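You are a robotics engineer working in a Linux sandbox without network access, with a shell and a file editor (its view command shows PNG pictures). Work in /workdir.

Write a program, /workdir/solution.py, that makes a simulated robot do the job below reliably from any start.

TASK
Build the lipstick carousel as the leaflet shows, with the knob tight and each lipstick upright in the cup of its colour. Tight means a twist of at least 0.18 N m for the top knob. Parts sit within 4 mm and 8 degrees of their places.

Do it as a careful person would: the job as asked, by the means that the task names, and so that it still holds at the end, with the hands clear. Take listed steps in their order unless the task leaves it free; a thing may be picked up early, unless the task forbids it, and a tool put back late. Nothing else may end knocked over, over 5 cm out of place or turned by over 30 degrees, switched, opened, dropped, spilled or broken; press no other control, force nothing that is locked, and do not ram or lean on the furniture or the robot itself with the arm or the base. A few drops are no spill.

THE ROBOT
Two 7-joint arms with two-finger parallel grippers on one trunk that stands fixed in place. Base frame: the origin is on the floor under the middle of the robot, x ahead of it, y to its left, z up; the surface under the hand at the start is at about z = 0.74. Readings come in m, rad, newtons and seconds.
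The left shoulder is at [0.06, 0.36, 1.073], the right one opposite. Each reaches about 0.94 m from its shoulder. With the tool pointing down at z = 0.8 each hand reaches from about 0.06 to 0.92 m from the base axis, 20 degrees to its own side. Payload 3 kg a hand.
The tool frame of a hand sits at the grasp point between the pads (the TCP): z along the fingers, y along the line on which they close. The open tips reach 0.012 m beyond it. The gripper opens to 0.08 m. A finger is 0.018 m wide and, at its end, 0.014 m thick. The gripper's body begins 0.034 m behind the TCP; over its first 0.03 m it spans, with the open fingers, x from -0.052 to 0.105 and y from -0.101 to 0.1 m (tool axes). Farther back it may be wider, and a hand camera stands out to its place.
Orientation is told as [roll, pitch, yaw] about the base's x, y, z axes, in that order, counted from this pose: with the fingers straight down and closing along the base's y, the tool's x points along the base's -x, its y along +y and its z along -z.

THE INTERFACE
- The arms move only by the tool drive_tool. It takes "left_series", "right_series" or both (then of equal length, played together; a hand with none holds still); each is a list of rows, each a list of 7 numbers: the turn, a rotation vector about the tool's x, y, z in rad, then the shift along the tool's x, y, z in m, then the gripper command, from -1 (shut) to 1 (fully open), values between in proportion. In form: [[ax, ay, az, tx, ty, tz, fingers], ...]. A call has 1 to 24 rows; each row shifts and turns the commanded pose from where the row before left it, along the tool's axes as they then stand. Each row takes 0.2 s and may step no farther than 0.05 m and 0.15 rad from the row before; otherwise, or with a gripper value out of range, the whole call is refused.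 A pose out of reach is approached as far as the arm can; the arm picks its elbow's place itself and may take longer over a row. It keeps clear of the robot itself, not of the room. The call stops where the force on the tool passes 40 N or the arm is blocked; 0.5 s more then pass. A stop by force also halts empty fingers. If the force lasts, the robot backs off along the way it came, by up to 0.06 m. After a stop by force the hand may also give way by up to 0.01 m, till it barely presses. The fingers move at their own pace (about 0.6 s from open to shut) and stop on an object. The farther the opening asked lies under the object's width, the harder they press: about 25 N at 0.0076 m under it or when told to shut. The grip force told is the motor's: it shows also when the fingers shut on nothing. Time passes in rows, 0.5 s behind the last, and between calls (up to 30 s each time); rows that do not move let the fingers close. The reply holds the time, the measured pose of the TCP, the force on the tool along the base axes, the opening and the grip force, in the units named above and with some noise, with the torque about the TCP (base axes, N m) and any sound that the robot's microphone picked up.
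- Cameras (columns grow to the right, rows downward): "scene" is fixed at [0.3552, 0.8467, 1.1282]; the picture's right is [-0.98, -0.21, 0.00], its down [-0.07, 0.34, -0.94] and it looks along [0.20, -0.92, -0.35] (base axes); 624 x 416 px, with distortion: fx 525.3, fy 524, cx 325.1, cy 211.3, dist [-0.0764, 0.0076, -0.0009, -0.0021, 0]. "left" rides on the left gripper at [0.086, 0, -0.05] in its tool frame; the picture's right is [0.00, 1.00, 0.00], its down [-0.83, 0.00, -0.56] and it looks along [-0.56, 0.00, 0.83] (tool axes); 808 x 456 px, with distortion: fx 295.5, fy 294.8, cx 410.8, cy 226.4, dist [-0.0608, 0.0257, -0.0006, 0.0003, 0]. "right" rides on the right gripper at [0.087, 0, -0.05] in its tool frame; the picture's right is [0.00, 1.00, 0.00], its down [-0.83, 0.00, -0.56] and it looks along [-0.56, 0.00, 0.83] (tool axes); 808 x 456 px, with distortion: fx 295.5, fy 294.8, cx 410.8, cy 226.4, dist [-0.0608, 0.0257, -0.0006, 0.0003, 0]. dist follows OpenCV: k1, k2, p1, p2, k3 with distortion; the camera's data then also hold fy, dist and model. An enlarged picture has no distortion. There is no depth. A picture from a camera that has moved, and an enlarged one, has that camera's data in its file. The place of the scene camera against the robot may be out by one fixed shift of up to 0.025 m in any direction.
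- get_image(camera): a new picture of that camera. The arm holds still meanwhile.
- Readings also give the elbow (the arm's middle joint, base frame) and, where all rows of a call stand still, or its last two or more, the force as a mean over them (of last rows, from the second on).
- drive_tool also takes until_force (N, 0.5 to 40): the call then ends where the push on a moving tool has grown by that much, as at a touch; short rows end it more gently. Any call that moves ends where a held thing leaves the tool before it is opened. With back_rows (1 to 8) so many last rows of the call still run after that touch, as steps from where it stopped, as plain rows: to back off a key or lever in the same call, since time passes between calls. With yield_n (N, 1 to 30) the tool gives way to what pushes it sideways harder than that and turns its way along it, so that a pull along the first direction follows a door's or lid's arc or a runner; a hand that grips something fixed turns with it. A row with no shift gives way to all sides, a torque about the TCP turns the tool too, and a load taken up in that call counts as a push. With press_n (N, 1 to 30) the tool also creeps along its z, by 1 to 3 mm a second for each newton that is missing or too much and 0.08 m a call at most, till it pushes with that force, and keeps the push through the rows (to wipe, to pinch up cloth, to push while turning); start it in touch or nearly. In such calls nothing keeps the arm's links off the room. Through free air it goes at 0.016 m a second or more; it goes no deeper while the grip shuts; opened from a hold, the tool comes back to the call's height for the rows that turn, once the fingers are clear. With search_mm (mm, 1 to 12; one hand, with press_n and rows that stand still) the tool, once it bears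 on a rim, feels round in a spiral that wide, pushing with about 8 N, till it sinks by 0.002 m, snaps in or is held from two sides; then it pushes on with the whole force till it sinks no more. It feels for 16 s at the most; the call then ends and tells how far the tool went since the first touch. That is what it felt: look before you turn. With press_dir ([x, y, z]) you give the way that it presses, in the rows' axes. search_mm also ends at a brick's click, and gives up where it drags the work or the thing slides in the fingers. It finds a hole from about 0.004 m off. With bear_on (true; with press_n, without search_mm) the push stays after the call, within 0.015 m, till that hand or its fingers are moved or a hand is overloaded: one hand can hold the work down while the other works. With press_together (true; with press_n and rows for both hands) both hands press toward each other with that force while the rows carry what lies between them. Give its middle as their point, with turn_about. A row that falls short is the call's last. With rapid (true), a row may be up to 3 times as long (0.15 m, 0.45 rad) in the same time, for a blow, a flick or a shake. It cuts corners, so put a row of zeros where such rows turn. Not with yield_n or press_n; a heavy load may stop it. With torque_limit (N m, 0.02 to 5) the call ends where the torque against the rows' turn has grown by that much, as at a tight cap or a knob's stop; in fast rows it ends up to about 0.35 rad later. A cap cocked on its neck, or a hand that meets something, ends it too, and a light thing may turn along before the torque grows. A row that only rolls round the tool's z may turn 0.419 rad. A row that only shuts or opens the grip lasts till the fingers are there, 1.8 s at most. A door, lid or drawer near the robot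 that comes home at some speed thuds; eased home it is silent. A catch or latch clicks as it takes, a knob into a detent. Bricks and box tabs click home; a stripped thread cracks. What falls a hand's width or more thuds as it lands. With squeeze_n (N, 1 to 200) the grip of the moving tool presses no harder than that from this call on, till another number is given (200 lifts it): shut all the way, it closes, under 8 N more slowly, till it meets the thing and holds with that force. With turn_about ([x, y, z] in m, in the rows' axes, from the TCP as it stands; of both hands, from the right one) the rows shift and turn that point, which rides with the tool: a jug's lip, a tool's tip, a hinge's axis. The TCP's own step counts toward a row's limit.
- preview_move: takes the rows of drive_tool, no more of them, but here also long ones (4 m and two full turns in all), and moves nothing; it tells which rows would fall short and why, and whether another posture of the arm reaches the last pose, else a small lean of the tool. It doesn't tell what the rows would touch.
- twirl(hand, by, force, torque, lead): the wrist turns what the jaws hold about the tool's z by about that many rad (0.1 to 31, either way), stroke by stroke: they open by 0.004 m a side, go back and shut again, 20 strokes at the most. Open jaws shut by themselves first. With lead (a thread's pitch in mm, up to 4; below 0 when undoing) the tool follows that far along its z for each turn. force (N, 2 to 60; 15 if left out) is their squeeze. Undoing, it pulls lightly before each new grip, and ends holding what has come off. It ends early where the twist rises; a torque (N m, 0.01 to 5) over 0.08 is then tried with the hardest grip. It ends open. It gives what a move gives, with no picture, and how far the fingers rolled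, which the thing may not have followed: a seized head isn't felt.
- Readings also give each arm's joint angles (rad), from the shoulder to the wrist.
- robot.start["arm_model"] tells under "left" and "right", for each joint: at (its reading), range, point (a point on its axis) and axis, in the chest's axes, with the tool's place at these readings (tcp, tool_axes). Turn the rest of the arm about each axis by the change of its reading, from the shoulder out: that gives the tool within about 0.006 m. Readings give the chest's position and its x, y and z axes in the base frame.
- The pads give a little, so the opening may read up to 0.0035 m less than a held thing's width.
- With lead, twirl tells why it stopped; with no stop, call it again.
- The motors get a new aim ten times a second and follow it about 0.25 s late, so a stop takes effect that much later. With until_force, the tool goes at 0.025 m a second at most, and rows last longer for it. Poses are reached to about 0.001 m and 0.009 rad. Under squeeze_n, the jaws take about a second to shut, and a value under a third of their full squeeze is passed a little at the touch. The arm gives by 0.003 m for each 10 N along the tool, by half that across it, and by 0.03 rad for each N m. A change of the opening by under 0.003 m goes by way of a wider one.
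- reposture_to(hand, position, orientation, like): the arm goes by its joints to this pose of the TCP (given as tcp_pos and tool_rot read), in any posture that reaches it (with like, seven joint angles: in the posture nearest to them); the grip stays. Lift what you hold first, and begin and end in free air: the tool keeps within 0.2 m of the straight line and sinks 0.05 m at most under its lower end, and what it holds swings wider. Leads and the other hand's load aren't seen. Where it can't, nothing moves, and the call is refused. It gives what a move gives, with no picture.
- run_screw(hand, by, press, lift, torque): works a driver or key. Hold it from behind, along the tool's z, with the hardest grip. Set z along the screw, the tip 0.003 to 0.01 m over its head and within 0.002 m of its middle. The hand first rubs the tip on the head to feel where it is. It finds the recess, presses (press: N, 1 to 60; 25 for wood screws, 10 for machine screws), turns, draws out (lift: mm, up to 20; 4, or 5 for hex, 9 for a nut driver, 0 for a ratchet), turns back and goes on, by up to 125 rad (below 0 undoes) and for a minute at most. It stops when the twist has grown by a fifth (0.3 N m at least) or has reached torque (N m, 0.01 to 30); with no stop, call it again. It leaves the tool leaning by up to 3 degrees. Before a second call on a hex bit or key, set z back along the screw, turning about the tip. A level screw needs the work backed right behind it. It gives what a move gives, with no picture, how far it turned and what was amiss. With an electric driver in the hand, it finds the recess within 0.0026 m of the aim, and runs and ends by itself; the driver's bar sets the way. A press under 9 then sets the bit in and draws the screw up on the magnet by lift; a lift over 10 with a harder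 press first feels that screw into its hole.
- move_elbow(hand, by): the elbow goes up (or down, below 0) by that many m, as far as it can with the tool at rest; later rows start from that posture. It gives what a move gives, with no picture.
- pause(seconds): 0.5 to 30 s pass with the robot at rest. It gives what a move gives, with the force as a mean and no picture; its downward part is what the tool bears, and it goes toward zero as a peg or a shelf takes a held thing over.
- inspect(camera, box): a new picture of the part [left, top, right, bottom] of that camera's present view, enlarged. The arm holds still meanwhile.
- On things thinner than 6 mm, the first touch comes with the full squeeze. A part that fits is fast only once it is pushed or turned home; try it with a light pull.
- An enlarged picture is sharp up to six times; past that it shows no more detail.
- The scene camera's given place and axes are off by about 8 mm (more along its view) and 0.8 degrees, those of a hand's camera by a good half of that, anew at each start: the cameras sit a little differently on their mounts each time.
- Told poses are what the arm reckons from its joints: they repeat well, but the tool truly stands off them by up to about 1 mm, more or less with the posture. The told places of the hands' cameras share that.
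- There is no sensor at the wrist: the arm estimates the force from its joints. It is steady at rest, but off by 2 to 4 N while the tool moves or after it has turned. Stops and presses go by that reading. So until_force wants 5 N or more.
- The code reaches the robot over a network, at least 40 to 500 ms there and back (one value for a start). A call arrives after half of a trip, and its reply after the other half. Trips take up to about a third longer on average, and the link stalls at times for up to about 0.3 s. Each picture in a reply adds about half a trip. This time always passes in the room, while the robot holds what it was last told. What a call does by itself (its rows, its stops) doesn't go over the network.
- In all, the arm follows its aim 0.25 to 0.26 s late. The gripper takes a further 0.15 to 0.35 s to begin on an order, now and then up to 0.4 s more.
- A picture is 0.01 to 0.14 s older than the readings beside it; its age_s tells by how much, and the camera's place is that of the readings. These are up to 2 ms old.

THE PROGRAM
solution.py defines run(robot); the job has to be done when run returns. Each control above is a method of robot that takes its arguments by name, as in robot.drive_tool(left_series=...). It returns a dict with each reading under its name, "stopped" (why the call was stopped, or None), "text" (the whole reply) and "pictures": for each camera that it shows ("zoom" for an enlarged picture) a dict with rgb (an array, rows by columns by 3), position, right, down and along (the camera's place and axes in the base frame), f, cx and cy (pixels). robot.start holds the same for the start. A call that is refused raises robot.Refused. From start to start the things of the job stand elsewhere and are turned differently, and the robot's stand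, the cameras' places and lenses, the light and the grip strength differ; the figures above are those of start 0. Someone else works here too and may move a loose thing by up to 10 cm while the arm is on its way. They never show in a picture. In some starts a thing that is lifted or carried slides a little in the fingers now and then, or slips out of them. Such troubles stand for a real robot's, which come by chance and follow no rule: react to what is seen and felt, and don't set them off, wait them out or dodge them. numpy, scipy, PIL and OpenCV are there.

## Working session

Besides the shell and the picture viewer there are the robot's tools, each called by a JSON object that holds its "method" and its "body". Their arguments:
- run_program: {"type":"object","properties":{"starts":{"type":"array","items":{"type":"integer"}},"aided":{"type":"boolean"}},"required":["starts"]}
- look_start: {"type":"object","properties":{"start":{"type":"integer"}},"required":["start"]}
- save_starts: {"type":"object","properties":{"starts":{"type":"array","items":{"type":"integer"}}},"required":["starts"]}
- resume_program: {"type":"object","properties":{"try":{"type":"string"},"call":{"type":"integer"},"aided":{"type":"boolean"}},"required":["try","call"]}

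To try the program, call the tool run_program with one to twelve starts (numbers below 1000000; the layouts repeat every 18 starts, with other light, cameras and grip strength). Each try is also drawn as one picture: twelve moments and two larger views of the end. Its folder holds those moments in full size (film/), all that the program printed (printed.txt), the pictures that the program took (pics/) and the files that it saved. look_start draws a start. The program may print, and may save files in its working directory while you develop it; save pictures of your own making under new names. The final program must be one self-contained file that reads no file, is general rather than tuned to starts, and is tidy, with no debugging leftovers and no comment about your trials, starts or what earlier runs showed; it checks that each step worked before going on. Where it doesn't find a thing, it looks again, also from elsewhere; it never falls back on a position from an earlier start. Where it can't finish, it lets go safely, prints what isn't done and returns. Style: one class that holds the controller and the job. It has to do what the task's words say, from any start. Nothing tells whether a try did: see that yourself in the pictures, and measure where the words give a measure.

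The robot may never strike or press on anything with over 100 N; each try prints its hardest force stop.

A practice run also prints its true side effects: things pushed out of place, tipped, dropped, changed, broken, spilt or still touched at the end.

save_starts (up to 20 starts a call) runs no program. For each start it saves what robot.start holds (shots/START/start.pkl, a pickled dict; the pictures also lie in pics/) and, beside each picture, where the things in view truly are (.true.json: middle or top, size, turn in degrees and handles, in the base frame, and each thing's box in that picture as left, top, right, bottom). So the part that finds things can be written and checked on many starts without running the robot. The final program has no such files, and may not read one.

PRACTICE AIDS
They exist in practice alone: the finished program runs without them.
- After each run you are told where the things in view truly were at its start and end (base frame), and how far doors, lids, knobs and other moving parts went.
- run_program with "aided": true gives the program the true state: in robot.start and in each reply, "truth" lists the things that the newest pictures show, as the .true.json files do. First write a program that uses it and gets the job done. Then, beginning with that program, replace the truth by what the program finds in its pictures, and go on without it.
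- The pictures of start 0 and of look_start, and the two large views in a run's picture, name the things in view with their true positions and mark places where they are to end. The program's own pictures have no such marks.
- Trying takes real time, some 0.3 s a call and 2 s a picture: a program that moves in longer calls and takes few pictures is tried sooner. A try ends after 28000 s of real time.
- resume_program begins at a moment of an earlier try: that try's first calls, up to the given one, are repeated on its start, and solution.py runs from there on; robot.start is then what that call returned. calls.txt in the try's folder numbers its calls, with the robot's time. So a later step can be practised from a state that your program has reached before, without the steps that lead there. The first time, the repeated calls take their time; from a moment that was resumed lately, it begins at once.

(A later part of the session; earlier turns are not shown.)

```bash
cd /workdir && sed -n 270,900p solution.py | head -c 29500
```

```text
    return pose(picture["position"], Rotation.from_matrix(axes).as_rotvec())


def make_view(picture, arm, screens):
    """A picture without distortion; screens are the hands and their loads as they stood."""
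    lens, rgb = lens_of(picture), np.ascontiguousarray(picture["rgb"], np.uint8)
    if picture.get("dist") is not None:
        maps = cv2.initUndistortRectifyMap(lens, np.array(picture["dist"], float), None, lens,
                                           rgb.shape[1::-1], cv2.CV_32FC1)
        rgb = cv2.remap(rgb, *maps, cv2.INTER_CUBIC, borderMode=cv2.BORDER_REPLICATE)
    return Record(arm=arm, rgb=rgb, lens=lens, told=told_camera(picture), screens=screens,
                  fields={}, tints=[])


def camera_of(view):
    return pose(view.arm.shift) @ view.told @ view.arm.mount_error


def project(view, points):
    """Pixels and depths of points."""
    rays = carried(inv(camera_of(view)), points) @ view.lens.T
    return rays[..., :2] / np.maximum(rays[..., 2:], MM), rays[..., 2]


def sample(image, pixels):
    grid = np.asarray(pixels, np.float32).reshape(len(pixels), -1, 2)
    return cv2.remap(image, grid, None, cv2.INTER_LINEAR).reshape(*np.shape(pixels)[:-1], -1)


def hidden_by(shape, frame, points, eye, grow):
    """Tells which points a model hides from the eye, with its solids grown by a margin."""
    back = inv(frame)
    start = carried(back, points)[:, None]
    ray = carried(back, eye) - start + 1e-9
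    ray *= 1 - 0.035 / norm(ray, axis=2, keepdims=True)  # ends short of the camera's own housing
    x, y, bore, radius, low, high = shape.tubes.T
    dx, dy, flat = start[..., 0] - x, start[..., 1] - y, ray[..., 0] ** 2 + ray[..., 1] ** 2
    nearest = -(dx * ray[..., 0] + dy * ray[..., 1]) / flat
    outer, inner = (np.sqrt(np.maximum(nearest ** 2 + (r ** 2 - dx ** 2 - dy ** 2) / flat, 0))
                    for r in (radius + grow, np.where(bore > 0, bore - grow, 0)))
    ends = [(z - start[..., 2]) / ray[..., 2] for z in (low - grow, high + grow)]
    enter = np.maximum(np.maximum(np.minimum(*ends), nearest - outer), 0)
    leave = np.minimum(np.minimum(np.maximum(*ends), nearest + outer), 1)
    hidden = ((enter < leave) & ((enter < nearest - inner) | (leave > nearest + inner))).any(1)
    for slope in set(shape.boxes[:, 6]):
        boxes, axes = shape.boxes[shape.boxes[:, 6] == slope], pose(turn=(0, slope, 0))[:3, :3]
        ends = [(boxes[:, :3] + side * (boxes[:, 3:6] + grow) - start @ axes) / (ray @ axes)
                for side in (-1, 1)]
        hidden |= (np.minimum(*ends).max(2).clip(0) < np.maximum(*ends).min(2).clip(max=1)).any(1)
    return hidden


def in_sight(points, thing, view, others):
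    pixels, depth = project(view, points)
    seen = (depth > 0.03) & ((pixels > 6) & (pixels < np.subtract(view.rgb.shape[1::-1], 7))).all(1)
    eye, middle = camera_of(view)[:3, 3], carried(thing.pose, thing.shape.middle)
    screens = [(thing.shape, thing.pose, -0.6 * MM)]
    for other in others + [screen for screen in view.screens if screen.shape is not thing.shape]:
        offset, ray = carried(other.pose, other.shape.middle) - middle, eye - middle
        aside = norm(offset - ray * np.clip(offset @ ray / (ray @ ray), 0, 1))
        if other is not thing and aside < other.shape.size + thing.shape.size:
            screens.append((other.shape, other.pose, 0.8 * MM))
    for shape, frame, grow in screens:
        seen[seen] = ~hidden_by(shape, frame, points[seen], eye, grow)
    return seen


def outline(thing, view, others):
    """The visible edge points of a thing, and the edges' normals in the picture."""
    camera = camera_of(view)
    eye = carried(inv(thing.pose), camera[:3, 3])
    points = [thing.shape.edges[:, :3]]
    normals = [np.cross(points[0] - eye, thing.shape.edges[:, 3:])]
    x, y, radius, z, slope = thing.shape.walls.T
    grazing = (radius - np.tan(slope) * (eye[2] - z)) / np.hypot(eye[0] - x, eye[1] - y)
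    for side in (-1, 1):
        angle = np.arctan2(eye[1] - y, eye[0] - x) + side * np.arccos(grazing.clip(-1, 1))
        cos, sin = np.cos(angle), np.sin(angle)
        points.append(np.c_[x + radius * cos, y + radius * sin, z][abs(grazing) < 1])
        normals.append(np.c_[cos, sin, np.tan(slope)][abs(grazing) < 1])
    points = carried(thing.pose, np.vstack(points))
    normals = np.vstack(normals) @ thing.pose[:3, :3].T @ camera[:3, :2]
    seen = in_sight(points, thing, view, others)
    return points[seen], normals[seen] / (norm(normals[seen], axis=1, keepdims=True) + 1e-12)


def edge_field(image):
    """Edge energy in units of the grain: two channels for its direction, one for its sum."""
    image = cv2.GaussianBlur(image.astype(np.float32), (0, 0), 0.7)
    dx, dy = (cv2.Scharr(image, -1, *order, scale=1 / 32) for order in ((1, 0), (0, 1)))
    xx, yy, xy, light = (cv2.transform(part, np.ones((1, 3))) for part in
                         (dx * dx, dy * dy, dx * dy, image))
    energy = xx + yy
    grain = 8 * np.median(np.r_[energy[light > 0][::7], 0]) + (0.004 * light) ** 2 + 0.1
    return cv2.merge([(xx - yy) / grain, 2 * xy / grain, energy / grain])


def edge_response(view, level, pixels, normals):
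    """Energy of the edges that have these normals, and its share of all there is."""
    if level not in view.fields:
        image = view.rgb.astype(np.float32)
        for _ in range(level):
            image = cv2.pyrDown(image)
        view.fields[level] = edge_field(image)
    field = sample(view.fields[level], pixels / 2 ** level)
    nx, ny = (normals[..., axis].reshape(len(pixels), -1) for axis in (0, 1))
    energy = field[..., 0] * (nx * nx - ny * ny) + field[..., 1] * 2 * nx * ny
    return energy, energy / (field[..., 2] + 1)


def level_for(view, depth, grain):
    """How often a view has to be halved for a pixel to cover about this length."""
    return int(np.clip(np.round(np.log2(grain * view.lens[0, 0] / np.mean(depth))), 0, 4))


def tone(rgb):
    """Warmth, magenta and brightness of pixels, on a logarithmic scale."""
    mix = np.array([[3, 3, 2], [0, -6, 2], [-3, 3, 2]], np.float32) / 6
    return np.log(np.asarray(rgb, np.float32) + 8) @ mix


def table_tone(views):
    """The tone of the table, the greenest large surface; it tells a camera's cast and gain."""
    grid = list(product(spaced(*WORK_AREA[0], 0.01), spaced(*WORK_AREA[1], 0.01), [TABLE]))
    rgb = np.vstack([sample(view.rgb, project(view, grid)[0]) for view in views])
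    tones = tone(rgb[rgb.min(1) > 20])
    low, high = np.percentile(tones[:, 1], (8, 28))
    return np.median(tones[(tones[:, 1] >= low) & (tones[:, 1] <= high)], 0)


def likeness(tones, tints):
    """From 0 to 1: how well tones, taken against the table's, suit colours of the models."""
    colour = np.array(list(COLOURS.values()), np.float32)[tints]
    hue = colour[..., 0] + 1j * (colour[..., 1] - 0.08)
    off = tones - colour[..., :3]
    aside = (off[..., 0] + 1j * off[..., 1]) * (abs(hue) / hue)
    misfit = ((aside.real / (0.03 + 0.28 * abs(hue))) ** 2
              + (aside.imag / (0.03 + 0.06 * abs(hue))) ** 2 + (off[..., 2] / colour[..., 3]) ** 2)
    return 1 / (1 + (misfit / 5) ** 2)


# ----------------------------------------------------------------------- fitting models

def edge_offsets(thing, view, others, spread):
    """Finds a thing's edges in a view, up to spread (m) from where its pose puts them.

    Returns the edge points, the directions in which they are off, how far, and their weights.
    """
    points, normals = outline(thing, view, others)
    if len(points) < 8:
        return None
    pixels, depth = project(view, points)
    level = level_for(view, depth, min(spread / 3, max(spread / 8, MM)))
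    start, metres = pixels, depth / view.lens[0, 0]
    reach = int(spread / metres.mean() / 2 ** level)
    if spread > 2.5 * MM and reach > 1:
        shifts = np.array(list(product(range(-reach, reach + 1), repeat=2)))
        support = edge_response(view, level, pixels[:, None] + shifts * 2 ** level, normals)[1]
        support = support.mean(0) * (1 - 0.15 * (shifts ** 2).sum(1) / reach ** 2)
        start = pixels + shifts[np.argmax(support)] * 2 ** level
    steps = np.arange(-4, 5)
    probes = start[:, None] + normals[:, None] * steps[:, None] * 2 ** level
    energy, share = edge_response(view, level, probes, normals)
    strength = np.sqrt(energy.clip(0))
    before, here, after = strength[:, :-2], strength[:, 1:-1], strength[:, 2:]
    merit = ((here > before) & (here >= after)) * share[:, 1:-1].clip(0)
    best = np.arange(len(points)), np.argmax(merit * here ** 0.5 / (4 + steps[1:-1] ** 2), 1)
    peak = steps[1:-1] + (after - before) / np.maximum(2 * (2 * here - before - after), 1e-6)
    found = start + normals * peak[best].clip(-4, 4)[:, None] * 2 ** level
    rays = (found - view.lens[:2, 2]) / view.lens.diagonal()[:2]
    ways = np.c_[normals, -(normals * rays).sum(1)] @ camera_of(view)[:3, :3].T
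    noise = np.hypot(0.4 * metres * 2 ** level, 0.1 * MM)
    return Record(points=points, ways=ways, noise=noise, weight=merit[best] ** 2,
                  offset=((found - pixels) * normals).sum(1) * metres)


def fit(groups, views, others, spread, cameras=()):
    """Moves things until their edges lie on those in the views, from up to spread (m) away.

    Each group holds things that move alike, and their slack: how far they may be expected to
    shift and turn (m and rad, base axes, or a 6 x 6 root of the covariance). Each item of
    cameras holds an arm to calibrate alongside, and the slack of its mount_error and shift.
    """
    roots = [np.diag(slack) if np.ndim(slack) == 1 else slack for _, slack in [*groups, *cameras]]
    shares = np.split(block_diag(*roots), np.cumsum([len(root) for root in roots]))
    things = {id(thing): thing for members, _ in groups for thing in members}.values()
    things = [(thing, thing.pose, sum(share for share, (members, _) in zip(shares, groups)
                                      if among(thing, members))) for thing in things]
    arms = [(arm, arm.mount_error, arm.shift, share)
            for (arm, _), share in zip(cameras, shares[len(groups):])]

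    def assume(state):
        for thing, start, share in things:
            thing.pose = nudged(start, share @ state)
        for arm, mount_error, shift, share in arms:
            change = share @ state
            arm.mount_error = mount_error @ pose(change[:3], change[3:6])
            arm.shift = shift + change[6:]

    def equations(width):
        yield shares[0][:0], [], [], []
        for (thing, _, share), view in product(things, views):
            seen = edge_offsets(thing, view, others, width)
            if seen is None:
                continue
            slopes = np.c_[seen.ways, np.cross(seen.points - thing.pose[:3, 3], seen.ways)] @ share
            for arm, _, _, share in arms:
                if arm is view.arm:
                    axes, eye = camera_of(view)[:3, :3], camera_of(view)[:3, 3]
                    levers = np.cross(seen.points - eye, seen.ways)
                    slopes -= np.c_[seen.ways @ axes, levers @ axes, seen.ways] @ share
            yield slopes, seen.offset, seen.noise, seen.weight / np.sqrt(len(seen.points))

    def descend(widths):
        state = np.zeros(shares[0].shape[1])
        for width in widths:
            assume(state)
            slopes, offset, noise, weight = map(np.concatenate, zip(*equations(width)))
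            step = np.zeros(len(state))
            for tolerance in (width, width / 2, width / 4, 0):
                misfit = (offset - slopes @ step) / np.maximum(1.5 * noise, tolerance)
                support = weight / (1 + misfit ** 2)
                weighted = slopes.T * support / noise ** 2
                step = np.linalg.solve(weighted @ slopes + np.eye(len(state)),
                                       weighted @ offset - state)
            state += step
        return Record(state=state, support=support.sum())

    fine = [2 * MM, MM, 0.7 * MM]
    coarse = [width for width in (spread, spread / 2.5) if width > 2.5 * MM]
    assume(max(descend(fine), descend(coarse + fine), key=lambda end: end.support).state)


def skin_tones(thing, view, others):
    """Tones of a thing's surface where it faces the camera, and the colours it should have."""
    points = carried(thing.pose, thing.shape.skin[:, :3])
    rays = camera_of(view)[:3, 3] - points
    facing = (thing.shape.skin[:, 3:6] @ thing.pose[:3, :3].T * rays).sum(1) / norm(rays, axis=1)
    seen = (facing > 0.25) & in_sight(points, thing, view, others)
    tones = tone(sample(view.rgb, project(view, points)[0])) - view.arm.table_tone
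    return tones[seen], thing.shape.skin[seen, 6].astype(int)


def match(thing, views, others):
    """How well the views bear out a thing's pose (0 to 1), and how much of it they show."""
    edges, colours = [np.zeros(0)], [np.zeros(0)]
    for view in views:
        points, normals = outline(thing, view, others)
        if len(points):
            pixels, depth = project(view, points)
            level = level_for(view, depth, 0.5 * MM)
            edges.append(edge_response(view, level, pixels[:, None], normals)[1][:, 0])
            colours.append(likeness(*skin_tones(thing, view, others)))
    edges, colours = np.concatenate(edges), np.concatenate(colours)
    edge, colour = edges.sum() / (len(edges) + 4), (colours.sum() + 0.5) / (len(colours) + 1)
    return Record(score=max(edge, 0) * np.sqrt(colour), edge=edge, colour=colour,
                  shown=len(edges) / (len(thing.shape.edges) + 2 * len(thing.shape.walls)))


def is_seen(thing, views, others):
    result = match(thing, views, others)
    return result.edge > 0.37 and result.colour > 0.15


def turn_to_fit(thing, views):
    """Turns a thing about its own axis to where its edges and colours suit the views best."""
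    shape = thing.shape
    frames = [thing.pose @ spin(angle)
              for angle in spaced(-shape.period / 2, shape.period / 2, MM / shape.radius)]
    edges, ahead, skin = (np.array([carried(frame, points) for frame in frames]) for points in (
        shape.edges[:, :3], shape.edges[:, :3] + 0.1 * MM * shape.edges[:, 3:], shape.skin[:, :3]))
    total = 0
    for view in views:
        pixels, depth = project(view, edges)
        normals = (project(view, ahead)[0] - pixels)[..., ::-1] * (1, -1)
        normals /= norm(normals, axis=-1, keepdims=True) + 1e-12
        level = level_for(view, depth.clip(0.03), 0.7 * MM)
        tones = tone(sample(view.rgb, project(view, skin)[0])) - view.arm.table_tone
        total += (edge_response(view, level, pixels, normals)[1].mean(1)
                  + 0.3 * likeness(tones, shape.skin[:, 6].astype(int)).mean(1))
    thing.pose = frames[np.argmax(total)]


# ----------------------------------------------------------------------- finding things

GRID = 2 * MM


def tinted(view, tint):
    """A picture of how well each pixel suits a colour of the models, from 0 to 255."""
    if not view.tints:
        tones = tone(cv2.resize(view.rgb, None, fx=0.5, fy=0.5)) - view.arm.table_tone
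        view.tints = [np.uint8(255 * likeness(tones, k)) for k in range(len(COLOURS))]
    return cv2.resize(view.tints[tint], view.rgb.shape[1::-1])


def evidence_maps(views, others, area):
    """Returns a function that maps the edges or a colour at a height, as the views agree."""
    xs, ys = np.meshgrid(*(np.arange(low, high, GRID) for low, high in area))
    size, coarse = xs.shape[::-1], np.dstack([xs, ys, 0 * xs])[2::5, 2::5]

    def from_above(view, image, z):
        plane = [[GRID, 0, area[0][0]], [0, GRID, area[1][0]], [0, 0, z], [0, 0, 1]]
        return cv2.warpPerspective(image, view.lens @ inv(camera_of(view))[:3] @ plane, size,
                                   flags=cv2.INTER_LINEAR | cv2.WARP_INVERSE_MAP)

    @cache
    def trust(index, z):
        view, points = views[index], coarse.reshape(-1, 3) + z * UP
        eye = camera_of(view)[:3, 3]
        seen = sample(view.rgb, project(view, coarse + z * UP)[0]).any(2).ravel()
        for screen in view.screens + [other for other in others if other.name == "leaflet"]:
            seen[seen] = ~hidden_by(screen.shape, screen.pose, points[seen], eye, 0)
        weight = seen / (1 + (norm((points - eye)[:, :2], axis=1) / 0.3) ** 2)
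        return weight.reshape(coarse.shape[:2]).astype(np.float32)

    @cache
    def evidence(z, tint):
        total, weights = 0, 0.1
        for index, view in enumerate(views):
            if tint is None:
                field = edge_field(from_above(view, view.rgb, z))
                value = (field[..., 0] + 1j * field[..., 1]) / (field[..., 2] + 1)
            else:
                value = from_above(view, tinted(view, tint), z) / np.float32(255)
            weight = cv2.resize(trust(index, z), size)
            total, weights = total + weight * value, weights + weight
        return total / weights if tint is None else np.float16(total / weights)

    return evidence


def likelihood(shape, rest, evidence, stride):
    """Maps how well a model in a resting pose suits the evidence at each place of the area."""
    ways, edges = shape.edges[:, 3:] @ rest[:3, :3].T, carried(rest, shape.edges[:, :3])
    level = (abs(ways[:, 2]) < 0.1) & (edges[:, 2] > TABLE + 3 * MM)
    level &= ~hidden_by(shape, rest, edges, 100 * UP, -0.6 * MM)
    cores = carried(rest, shape.skin[:, :3] - 2 * MM * shape.skin[:, 3:6])
    probes = [(edges[k], None, -complex(ways[k, 0], -ways[k, 1]) ** 2)
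              for k in np.flatnonzero(level)[::level.sum() // 40 + 1]]
    probes += [(cores[k], int(shape.skin[k, 6]), 1.0)
               for k in range(0, len(cores), len(cores) // 50 + 1)]
    total = None
    for (x, y, z), tint, factor in probes:
        down, right = round(y / GRID), round(x / GRID)
        layer = evidence(round(z / 0.008 + 0.25) * 0.008, tint)
        if total is None:
            total = np.zeros(np.floor_divide(layer.shape, stride), np.float32)
        layer = layer[down % stride::stride, right % stride::stride]
        source, target = (tuple(slice(max(sign * k, 0), max(n + min(sign * k, 0), 0)) for k, n in
                                zip((down // stride, right // stride), total.shape))
                          for sign in (1, -1))
        total[target] += (layer[source] * factor).real
    return total / len(probes)


def likely_poses(shape, rests, evidence, area):
    """Yields poses on the table, from those at which the evidence suits a model best."""
    stride = 2 if shape.size > 0.05 else 1
    maps = np.array([likelihood(shape, rest, evidence, stride) for rest in rests])
    best = maps.max(0)
    while best.max() > max(0.4 * maps.max(), 0.15):
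        row, column = np.unravel_index(np.argmax(best), best.shape)
        place = np.array(area)[:, 0] + GRID * stride * np.array([column, row])
        yield pose((*place, 0)) @ rests[np.argmax(maps[:, row, column])]
        cv2.circle(best, (int(column), int(row)), int(max(0.6 * shape.size, 0.02) / GRID / stride),
                   0, -1)


def lying_pose(name):
    """A part on its side at height 0, with its top toward x."""
    frame = pose(turn=(0, TURN / 4, 0)) @ spin(TURN / 4) @ pose(-MODELS[name].middle)
    return raised(frame, -carried(frame, MODELS[name].cloud)[:, 2].min())


def resting_poses(name, level, fallen):
    """Yields a list of poses for each way in which a part may rest on a level."""
    shape = MODELS[name]
    angles = (spaced(-0.3, 0.3, 0.024) if name == "leaflet"
              else spaced(0, shape.period, 5 * MM / shape.radius))
    yield [raised(spin(angle), level) for angle in angles]
    if fallen and name.endswith(("divider", "sleeve", "knob", "lipstick")):
        yield [raised(spin(angle), level) @ lying_pose(name)
               for angle in spaced(0, TURN, 6 * MM / shape.size)]


def overlap(thing, other):
    """Whether the middle of one thing lies in the other."""
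    middle = carried(thing.pose, thing.shape.middle)
    if other.name == "leaflet":
        x, y, _ = carried(inv(other.pose), middle)
        return x > 0 and abs(y) < other.shape.cloud[:, 1].max()
    x, y, z = carried(inv(other.pose), middle)
    inside = np.hypot(x, y) < other.shape.radius + 0.005 and -0.02 < z < other.shape.height + 0.04
    return inside and (other.name != "divider" or abs(y) < 0.012)


def table_slack(thing, shift=0.005, rise=0.003):
    """How a thing may be off its pose on the table; a fallen one may be propped on a rim."""
    lean = 0.15 * is_lying(thing)
    return [shift, shift, rise, lean, lean, 0.1 if thing.shape.period or lean else 0]


def slack_along(frame, slack):
    """A slack that is given along the axes of a frame, in the form that fit takes."""
    return block_diag(frame[:3, :3], frame[:3, :3]) * slack


def highlight(thing, views, others):
    """How much brighter a thing's top is than what lies round it."""
    points = carried(thing.pose, thing.shape.cloud)
    top = points if is_lying(thing) else points[points[:, 2] > points[:, 2].max() - MM]
    around = top.mean(0) + 1.1 * thing.shape.size * np.c_[compass(40), np.zeros(40)]
    gains = []
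    for view in views:
        inner, outer = (tone(sample(view.rgb, project(view, spots)[0]))
                        [in_sight(spots, thing, view, others), 2] for spots in (top, around))
        if min(len(inner), len(outer)) > 10:
            gains.append(np.percentile(inner, 75) - np.median(outer))
    return np.median(gains or 0)


def examined(name, guess, views, others, spread):
    """A thing of this name, fitted to the views from a guess, and scored."""
    offer = Record(name=name, shape=MODELS[name], pose=guess)
    fit([([offer], table_slack(offer, spread))], views, others, spread)
    if name.endswith("turntable") and match(offer, views, others).score > 0.2:
        turn_to_fit(offer, views)
        fit([([offer], table_slack(offer, spread))], views, others, spread)
    offer.score = match(offer, views, others).score
    if name == "divider":  # a tray's rim has like edges, but does not stand out as bright
        offer.score *= np.interp(highlight(offer, views, others), (0, 0.35), (0.5, 1.15))
    return offer


def search(wanted, views, others, area=WORK_AREA, spread=0.005, least=0.42, level=TABLE,
           fallen=False):
    """Looks for the wanted things in the views, and gives a pose to each one that it finds."""
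    evidence, sites = evidence_maps(views, others, area), []
    names = [thing.name for thing in wanted]

    def is_free(name, frame):
        return not any(overlap(Record(shape=MODELS[name], pose=frame), other) for other in others)

    for name, rests in ((name, rests) for name in dict.fromkeys(names)
                        for rests in resting_poses(name, level, fallen)):
        guesses = (guess for guess in likely_poses(MODELS[name], rests, evidence, area)
                   if is_free(name, guess))
        for guess in islice(guesses, 2 * names.count(name) + 3):
            offer = max((examined(name, raised(guess, floor - TABLE), views, others, spread)
                         for floor in (TABLE, TRAY)), key=lambda offer: offer.score)
            if offer.score > least and is_free(name, offer.pose):
                site = next((site for site in sites if overlap(offer, site[0])), None)
                sites.append([offer]) if site is None else site.append(offer)
    choices = [[max(site, key=lambda offer: offer.score * (offer.name == name)) for site in sites]
               for name in names]
    scores = np.array([[offer.score * (offer.name == name) for offer in row]
                       for name, row in zip(names, choices)])
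    for row, column in zip(*linear_sum_assignment(scores, maximize=True)):
        if scores[row, column]:
            wanted[row].pose = choices[row][column].pose


# ---------------------------------------------------------------------------- planning

CHART = np.array([(0.0, 1.25), (-0.85, 0.85)])
FOLDED, STRETCHED = 0.19, 0.715  # how near and how far the wrist gets from the shoulder
TWIST = 2.78  # of the last joint, either way from the middle of its range

# Where a part is gripped: how far off its middle, the fingertips' height on it, its width (mm).
GRIPS = {"bearing": (0, 1.5, 39.6), "large turntable": (0, 29, 30), "divider": (20, 23.5, 4),
         "lying divider": (0, 18, 62), "sleeve": (0, 6, 23.6), "small turntable": (0, 26.5, 24),
         "washer": (0, 1.5, 29.6), "knob": (0, 2, 26),
         **{shade + " lipstick": (0, 55, 18.5) for shade in SHADES}}


def grip_on(thing):
    sizes = GRIPS.get("lying " * bool(is_lying(thing)) + thing.name, GRIPS[thing.name])
    return Record(**dict(zip(("offset", "tips", "width"), np.multiply(sizes, MM))))


def cells(points):
    limits = np.round(np.ptp(CHART, axis=1) / MM)
    return tuple(((points[:, :2] - CHART[:, 0]) / MM + 0.5).clip(0, limits).astype(int).T)


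def relief(things, wide=False):
    """Map of the heights of the table and the things, which are a little or much widened."""
    heights = np.full(np.add(cells(CHART.T[1:]), 1).ravel(), TABLE - MM, np.float32)
    for thing in things:
        points = carried(thing.pose, thing.shape.cloud)
        np.maximum.at(heights, cells(points), points[:, 2])
    brush = np.ones((41, 41)) if wide else cv2.getStructuringElement(cv2.MORPH_ELLIPSE, (5, 5))
    return cv2.dilate(heights, np.uint8(brush))


def wrist_frame(arm, position, axis):
    """The frame with this origin and z axis whose x axis points back along the forearm."""
    across = np.cross(axis, arm.shoulder - position)
    axes = np.c_[np.cross(across, axis), across, axis]
    return np.vstack([np.c_[axes / norm(axes, axis=0), position], (0, 0, 0, 1)])


def posture(arm, tool):
    """How far an arm is stretched and its last joint twisted for a pose of the tool."""
    frame = wrist_frame(arm, tool[:3, 3], tool[:3, 2])
    return (norm(carried(frame, (0.088, 0, -0.208)) - arm.shoulder),
            wrapped(yaw_of(inv(frame) @ tool) - arm.side * TURN / 8))


def between(arm, start, goal, share):
    """A pose on the way from start to goal, turned the way round that the wrist allows."""
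    blend = (1 - share) * start + share * goal
    twist = (1 - share) * posture(arm, start)[1] + share * posture(arm, goal)[1]
    return wrist_frame(arm, blend[:3, 3], blend[:3, 2]) @ spin(twist + arm.side * TURN / 8)


def intrusion(heights, arm, tool, opening, margin=0, load=()):
    """How deep a hand, its wrist and its load reach into a relief; below 0 where they are clear."""
    points = np.vstack([
        carried(tool, np.vstack([gripper(round(opening / MM), margin).cloud, *load])),
        carried(wrist_frame(arm, tool[:3, 3], tool[:3, 2]), wrist(arm.side, margin))])
    return (heights[cells(points)] - points[:, 2]).max()


def strain(arm, tool):
    """Cost of a pose for an arm, infinite where it is out of reach."""
    stretch, twist = posture(arm, tool)
    twist = abs(twist) + 15 * max(0.245 - stretch, 0)  # a tight fold turns the forearm aside
    if not FOLDED + 0.03 < stretch < STRETCHED or twist > TWIST or tool[2, 2] > -0.55:
        return np.inf
    return 80 * max(stretch - 0.69, 0.245 - stretch, 0) + 0.1 * twist + 3 * max(twist - 2.4, 0)


def crowding(heights, arm, tool, opening):
    """Cost of a pose by how near the hand comes to things, infinite where it meets one."""
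    for margin, cost in ((12, 0), (6, 0.4), (3, 1.2), (0, 3)):
        if intrusion(heights, arm, tool, opening, margin) <= 0:
            return cost
    return np.inf


def clutter_cost(clutter, thing, tool, opening):
    """Cost of fingertips that shut near the table where the pictures show a rim or a peg."""
    middle, gap = carried(inv(tool) @ thing.pose, thing.shape.middle)[1], grip_on(thing).width / 2
    tips = carried(tool, [(x, y, 0.012) for x in spaced(-0.014, 0.014, GRID)
                          for y in spaced(-opening / 2 - 0.02, opening / 2 + 0.02, GRID)
                          if abs(y - middle) > gap + 0.008])
    edges = sample(clutter, (tips[:, :2] - WORK_AREA[:, 0]) / GRID)
    return 14 * np.mean(edges ** 2) * (tips[:, 2].min() < TABLE + 0.014)


def repeat_cost(thing, tool):
    """Cost of a pose that is like those in which the hand has failed with a thing."""
    cosines = [(tool * failed).sum(0) for failed in thing.failures
               if norm((tool - failed)[:2, 3]) < 0.03]
    return sum(max(x, 0) ** 8 + 2 * y ** 8 for x, y, *_ in cosines)


def holds(thing, grip):
    """Yields the poses that the tool may have on a thing, each with a cost."""
    turns = [(yaw, 0) for yaw in np.radians(range(0, 360, 180 if grip.offset else 5))]
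    if is_lying(thing):
        yaw, fall = np.arctan2(-thing.pose[2, 1], -thing.pose[2, 0]), lean_of(thing.pose)
        turns = [(yaw, fall), (yaw + np.pi, -fall)]
    tilts = np.radians([0, 6, -6, 12, -12, 20, -20, 28, 35, 40, 45, 50, 55])
    for x, (yaw, fall), tilt in product({grip.offset, -grip.offset}, turns, tilts):
        by_the_tips = tilt > 0.4 and not fall and thing.shape.height > 0.02
        for short in {0, 0.01 * np.sin(tilt) * by_the_tips}:
            hold = pose((x, 0, 0), yaw * UP) @ pose((short, 0, 0), (0, tilt - fall, 0)) @ DOWN
            yield 5 * abs(tilt) + 100 * short, raised(hold, grip.tips - lowest_tip(hold))


def lowest_tip(tool):
    return carried(tool, [(-0.009, 0, 0.012), (0.009, 0, 0.012)])[:, 2].min()


def is_squat(thing):
    return thing.shape.height < 0.03


def approaches(thing, grip)
```

```bash
cd /workdir && cp solution.py dev/final_v8.py && md5sum solution.py
```

```text
eb29ffde5a586b3b8de77ab8a309e427  solution.py
```

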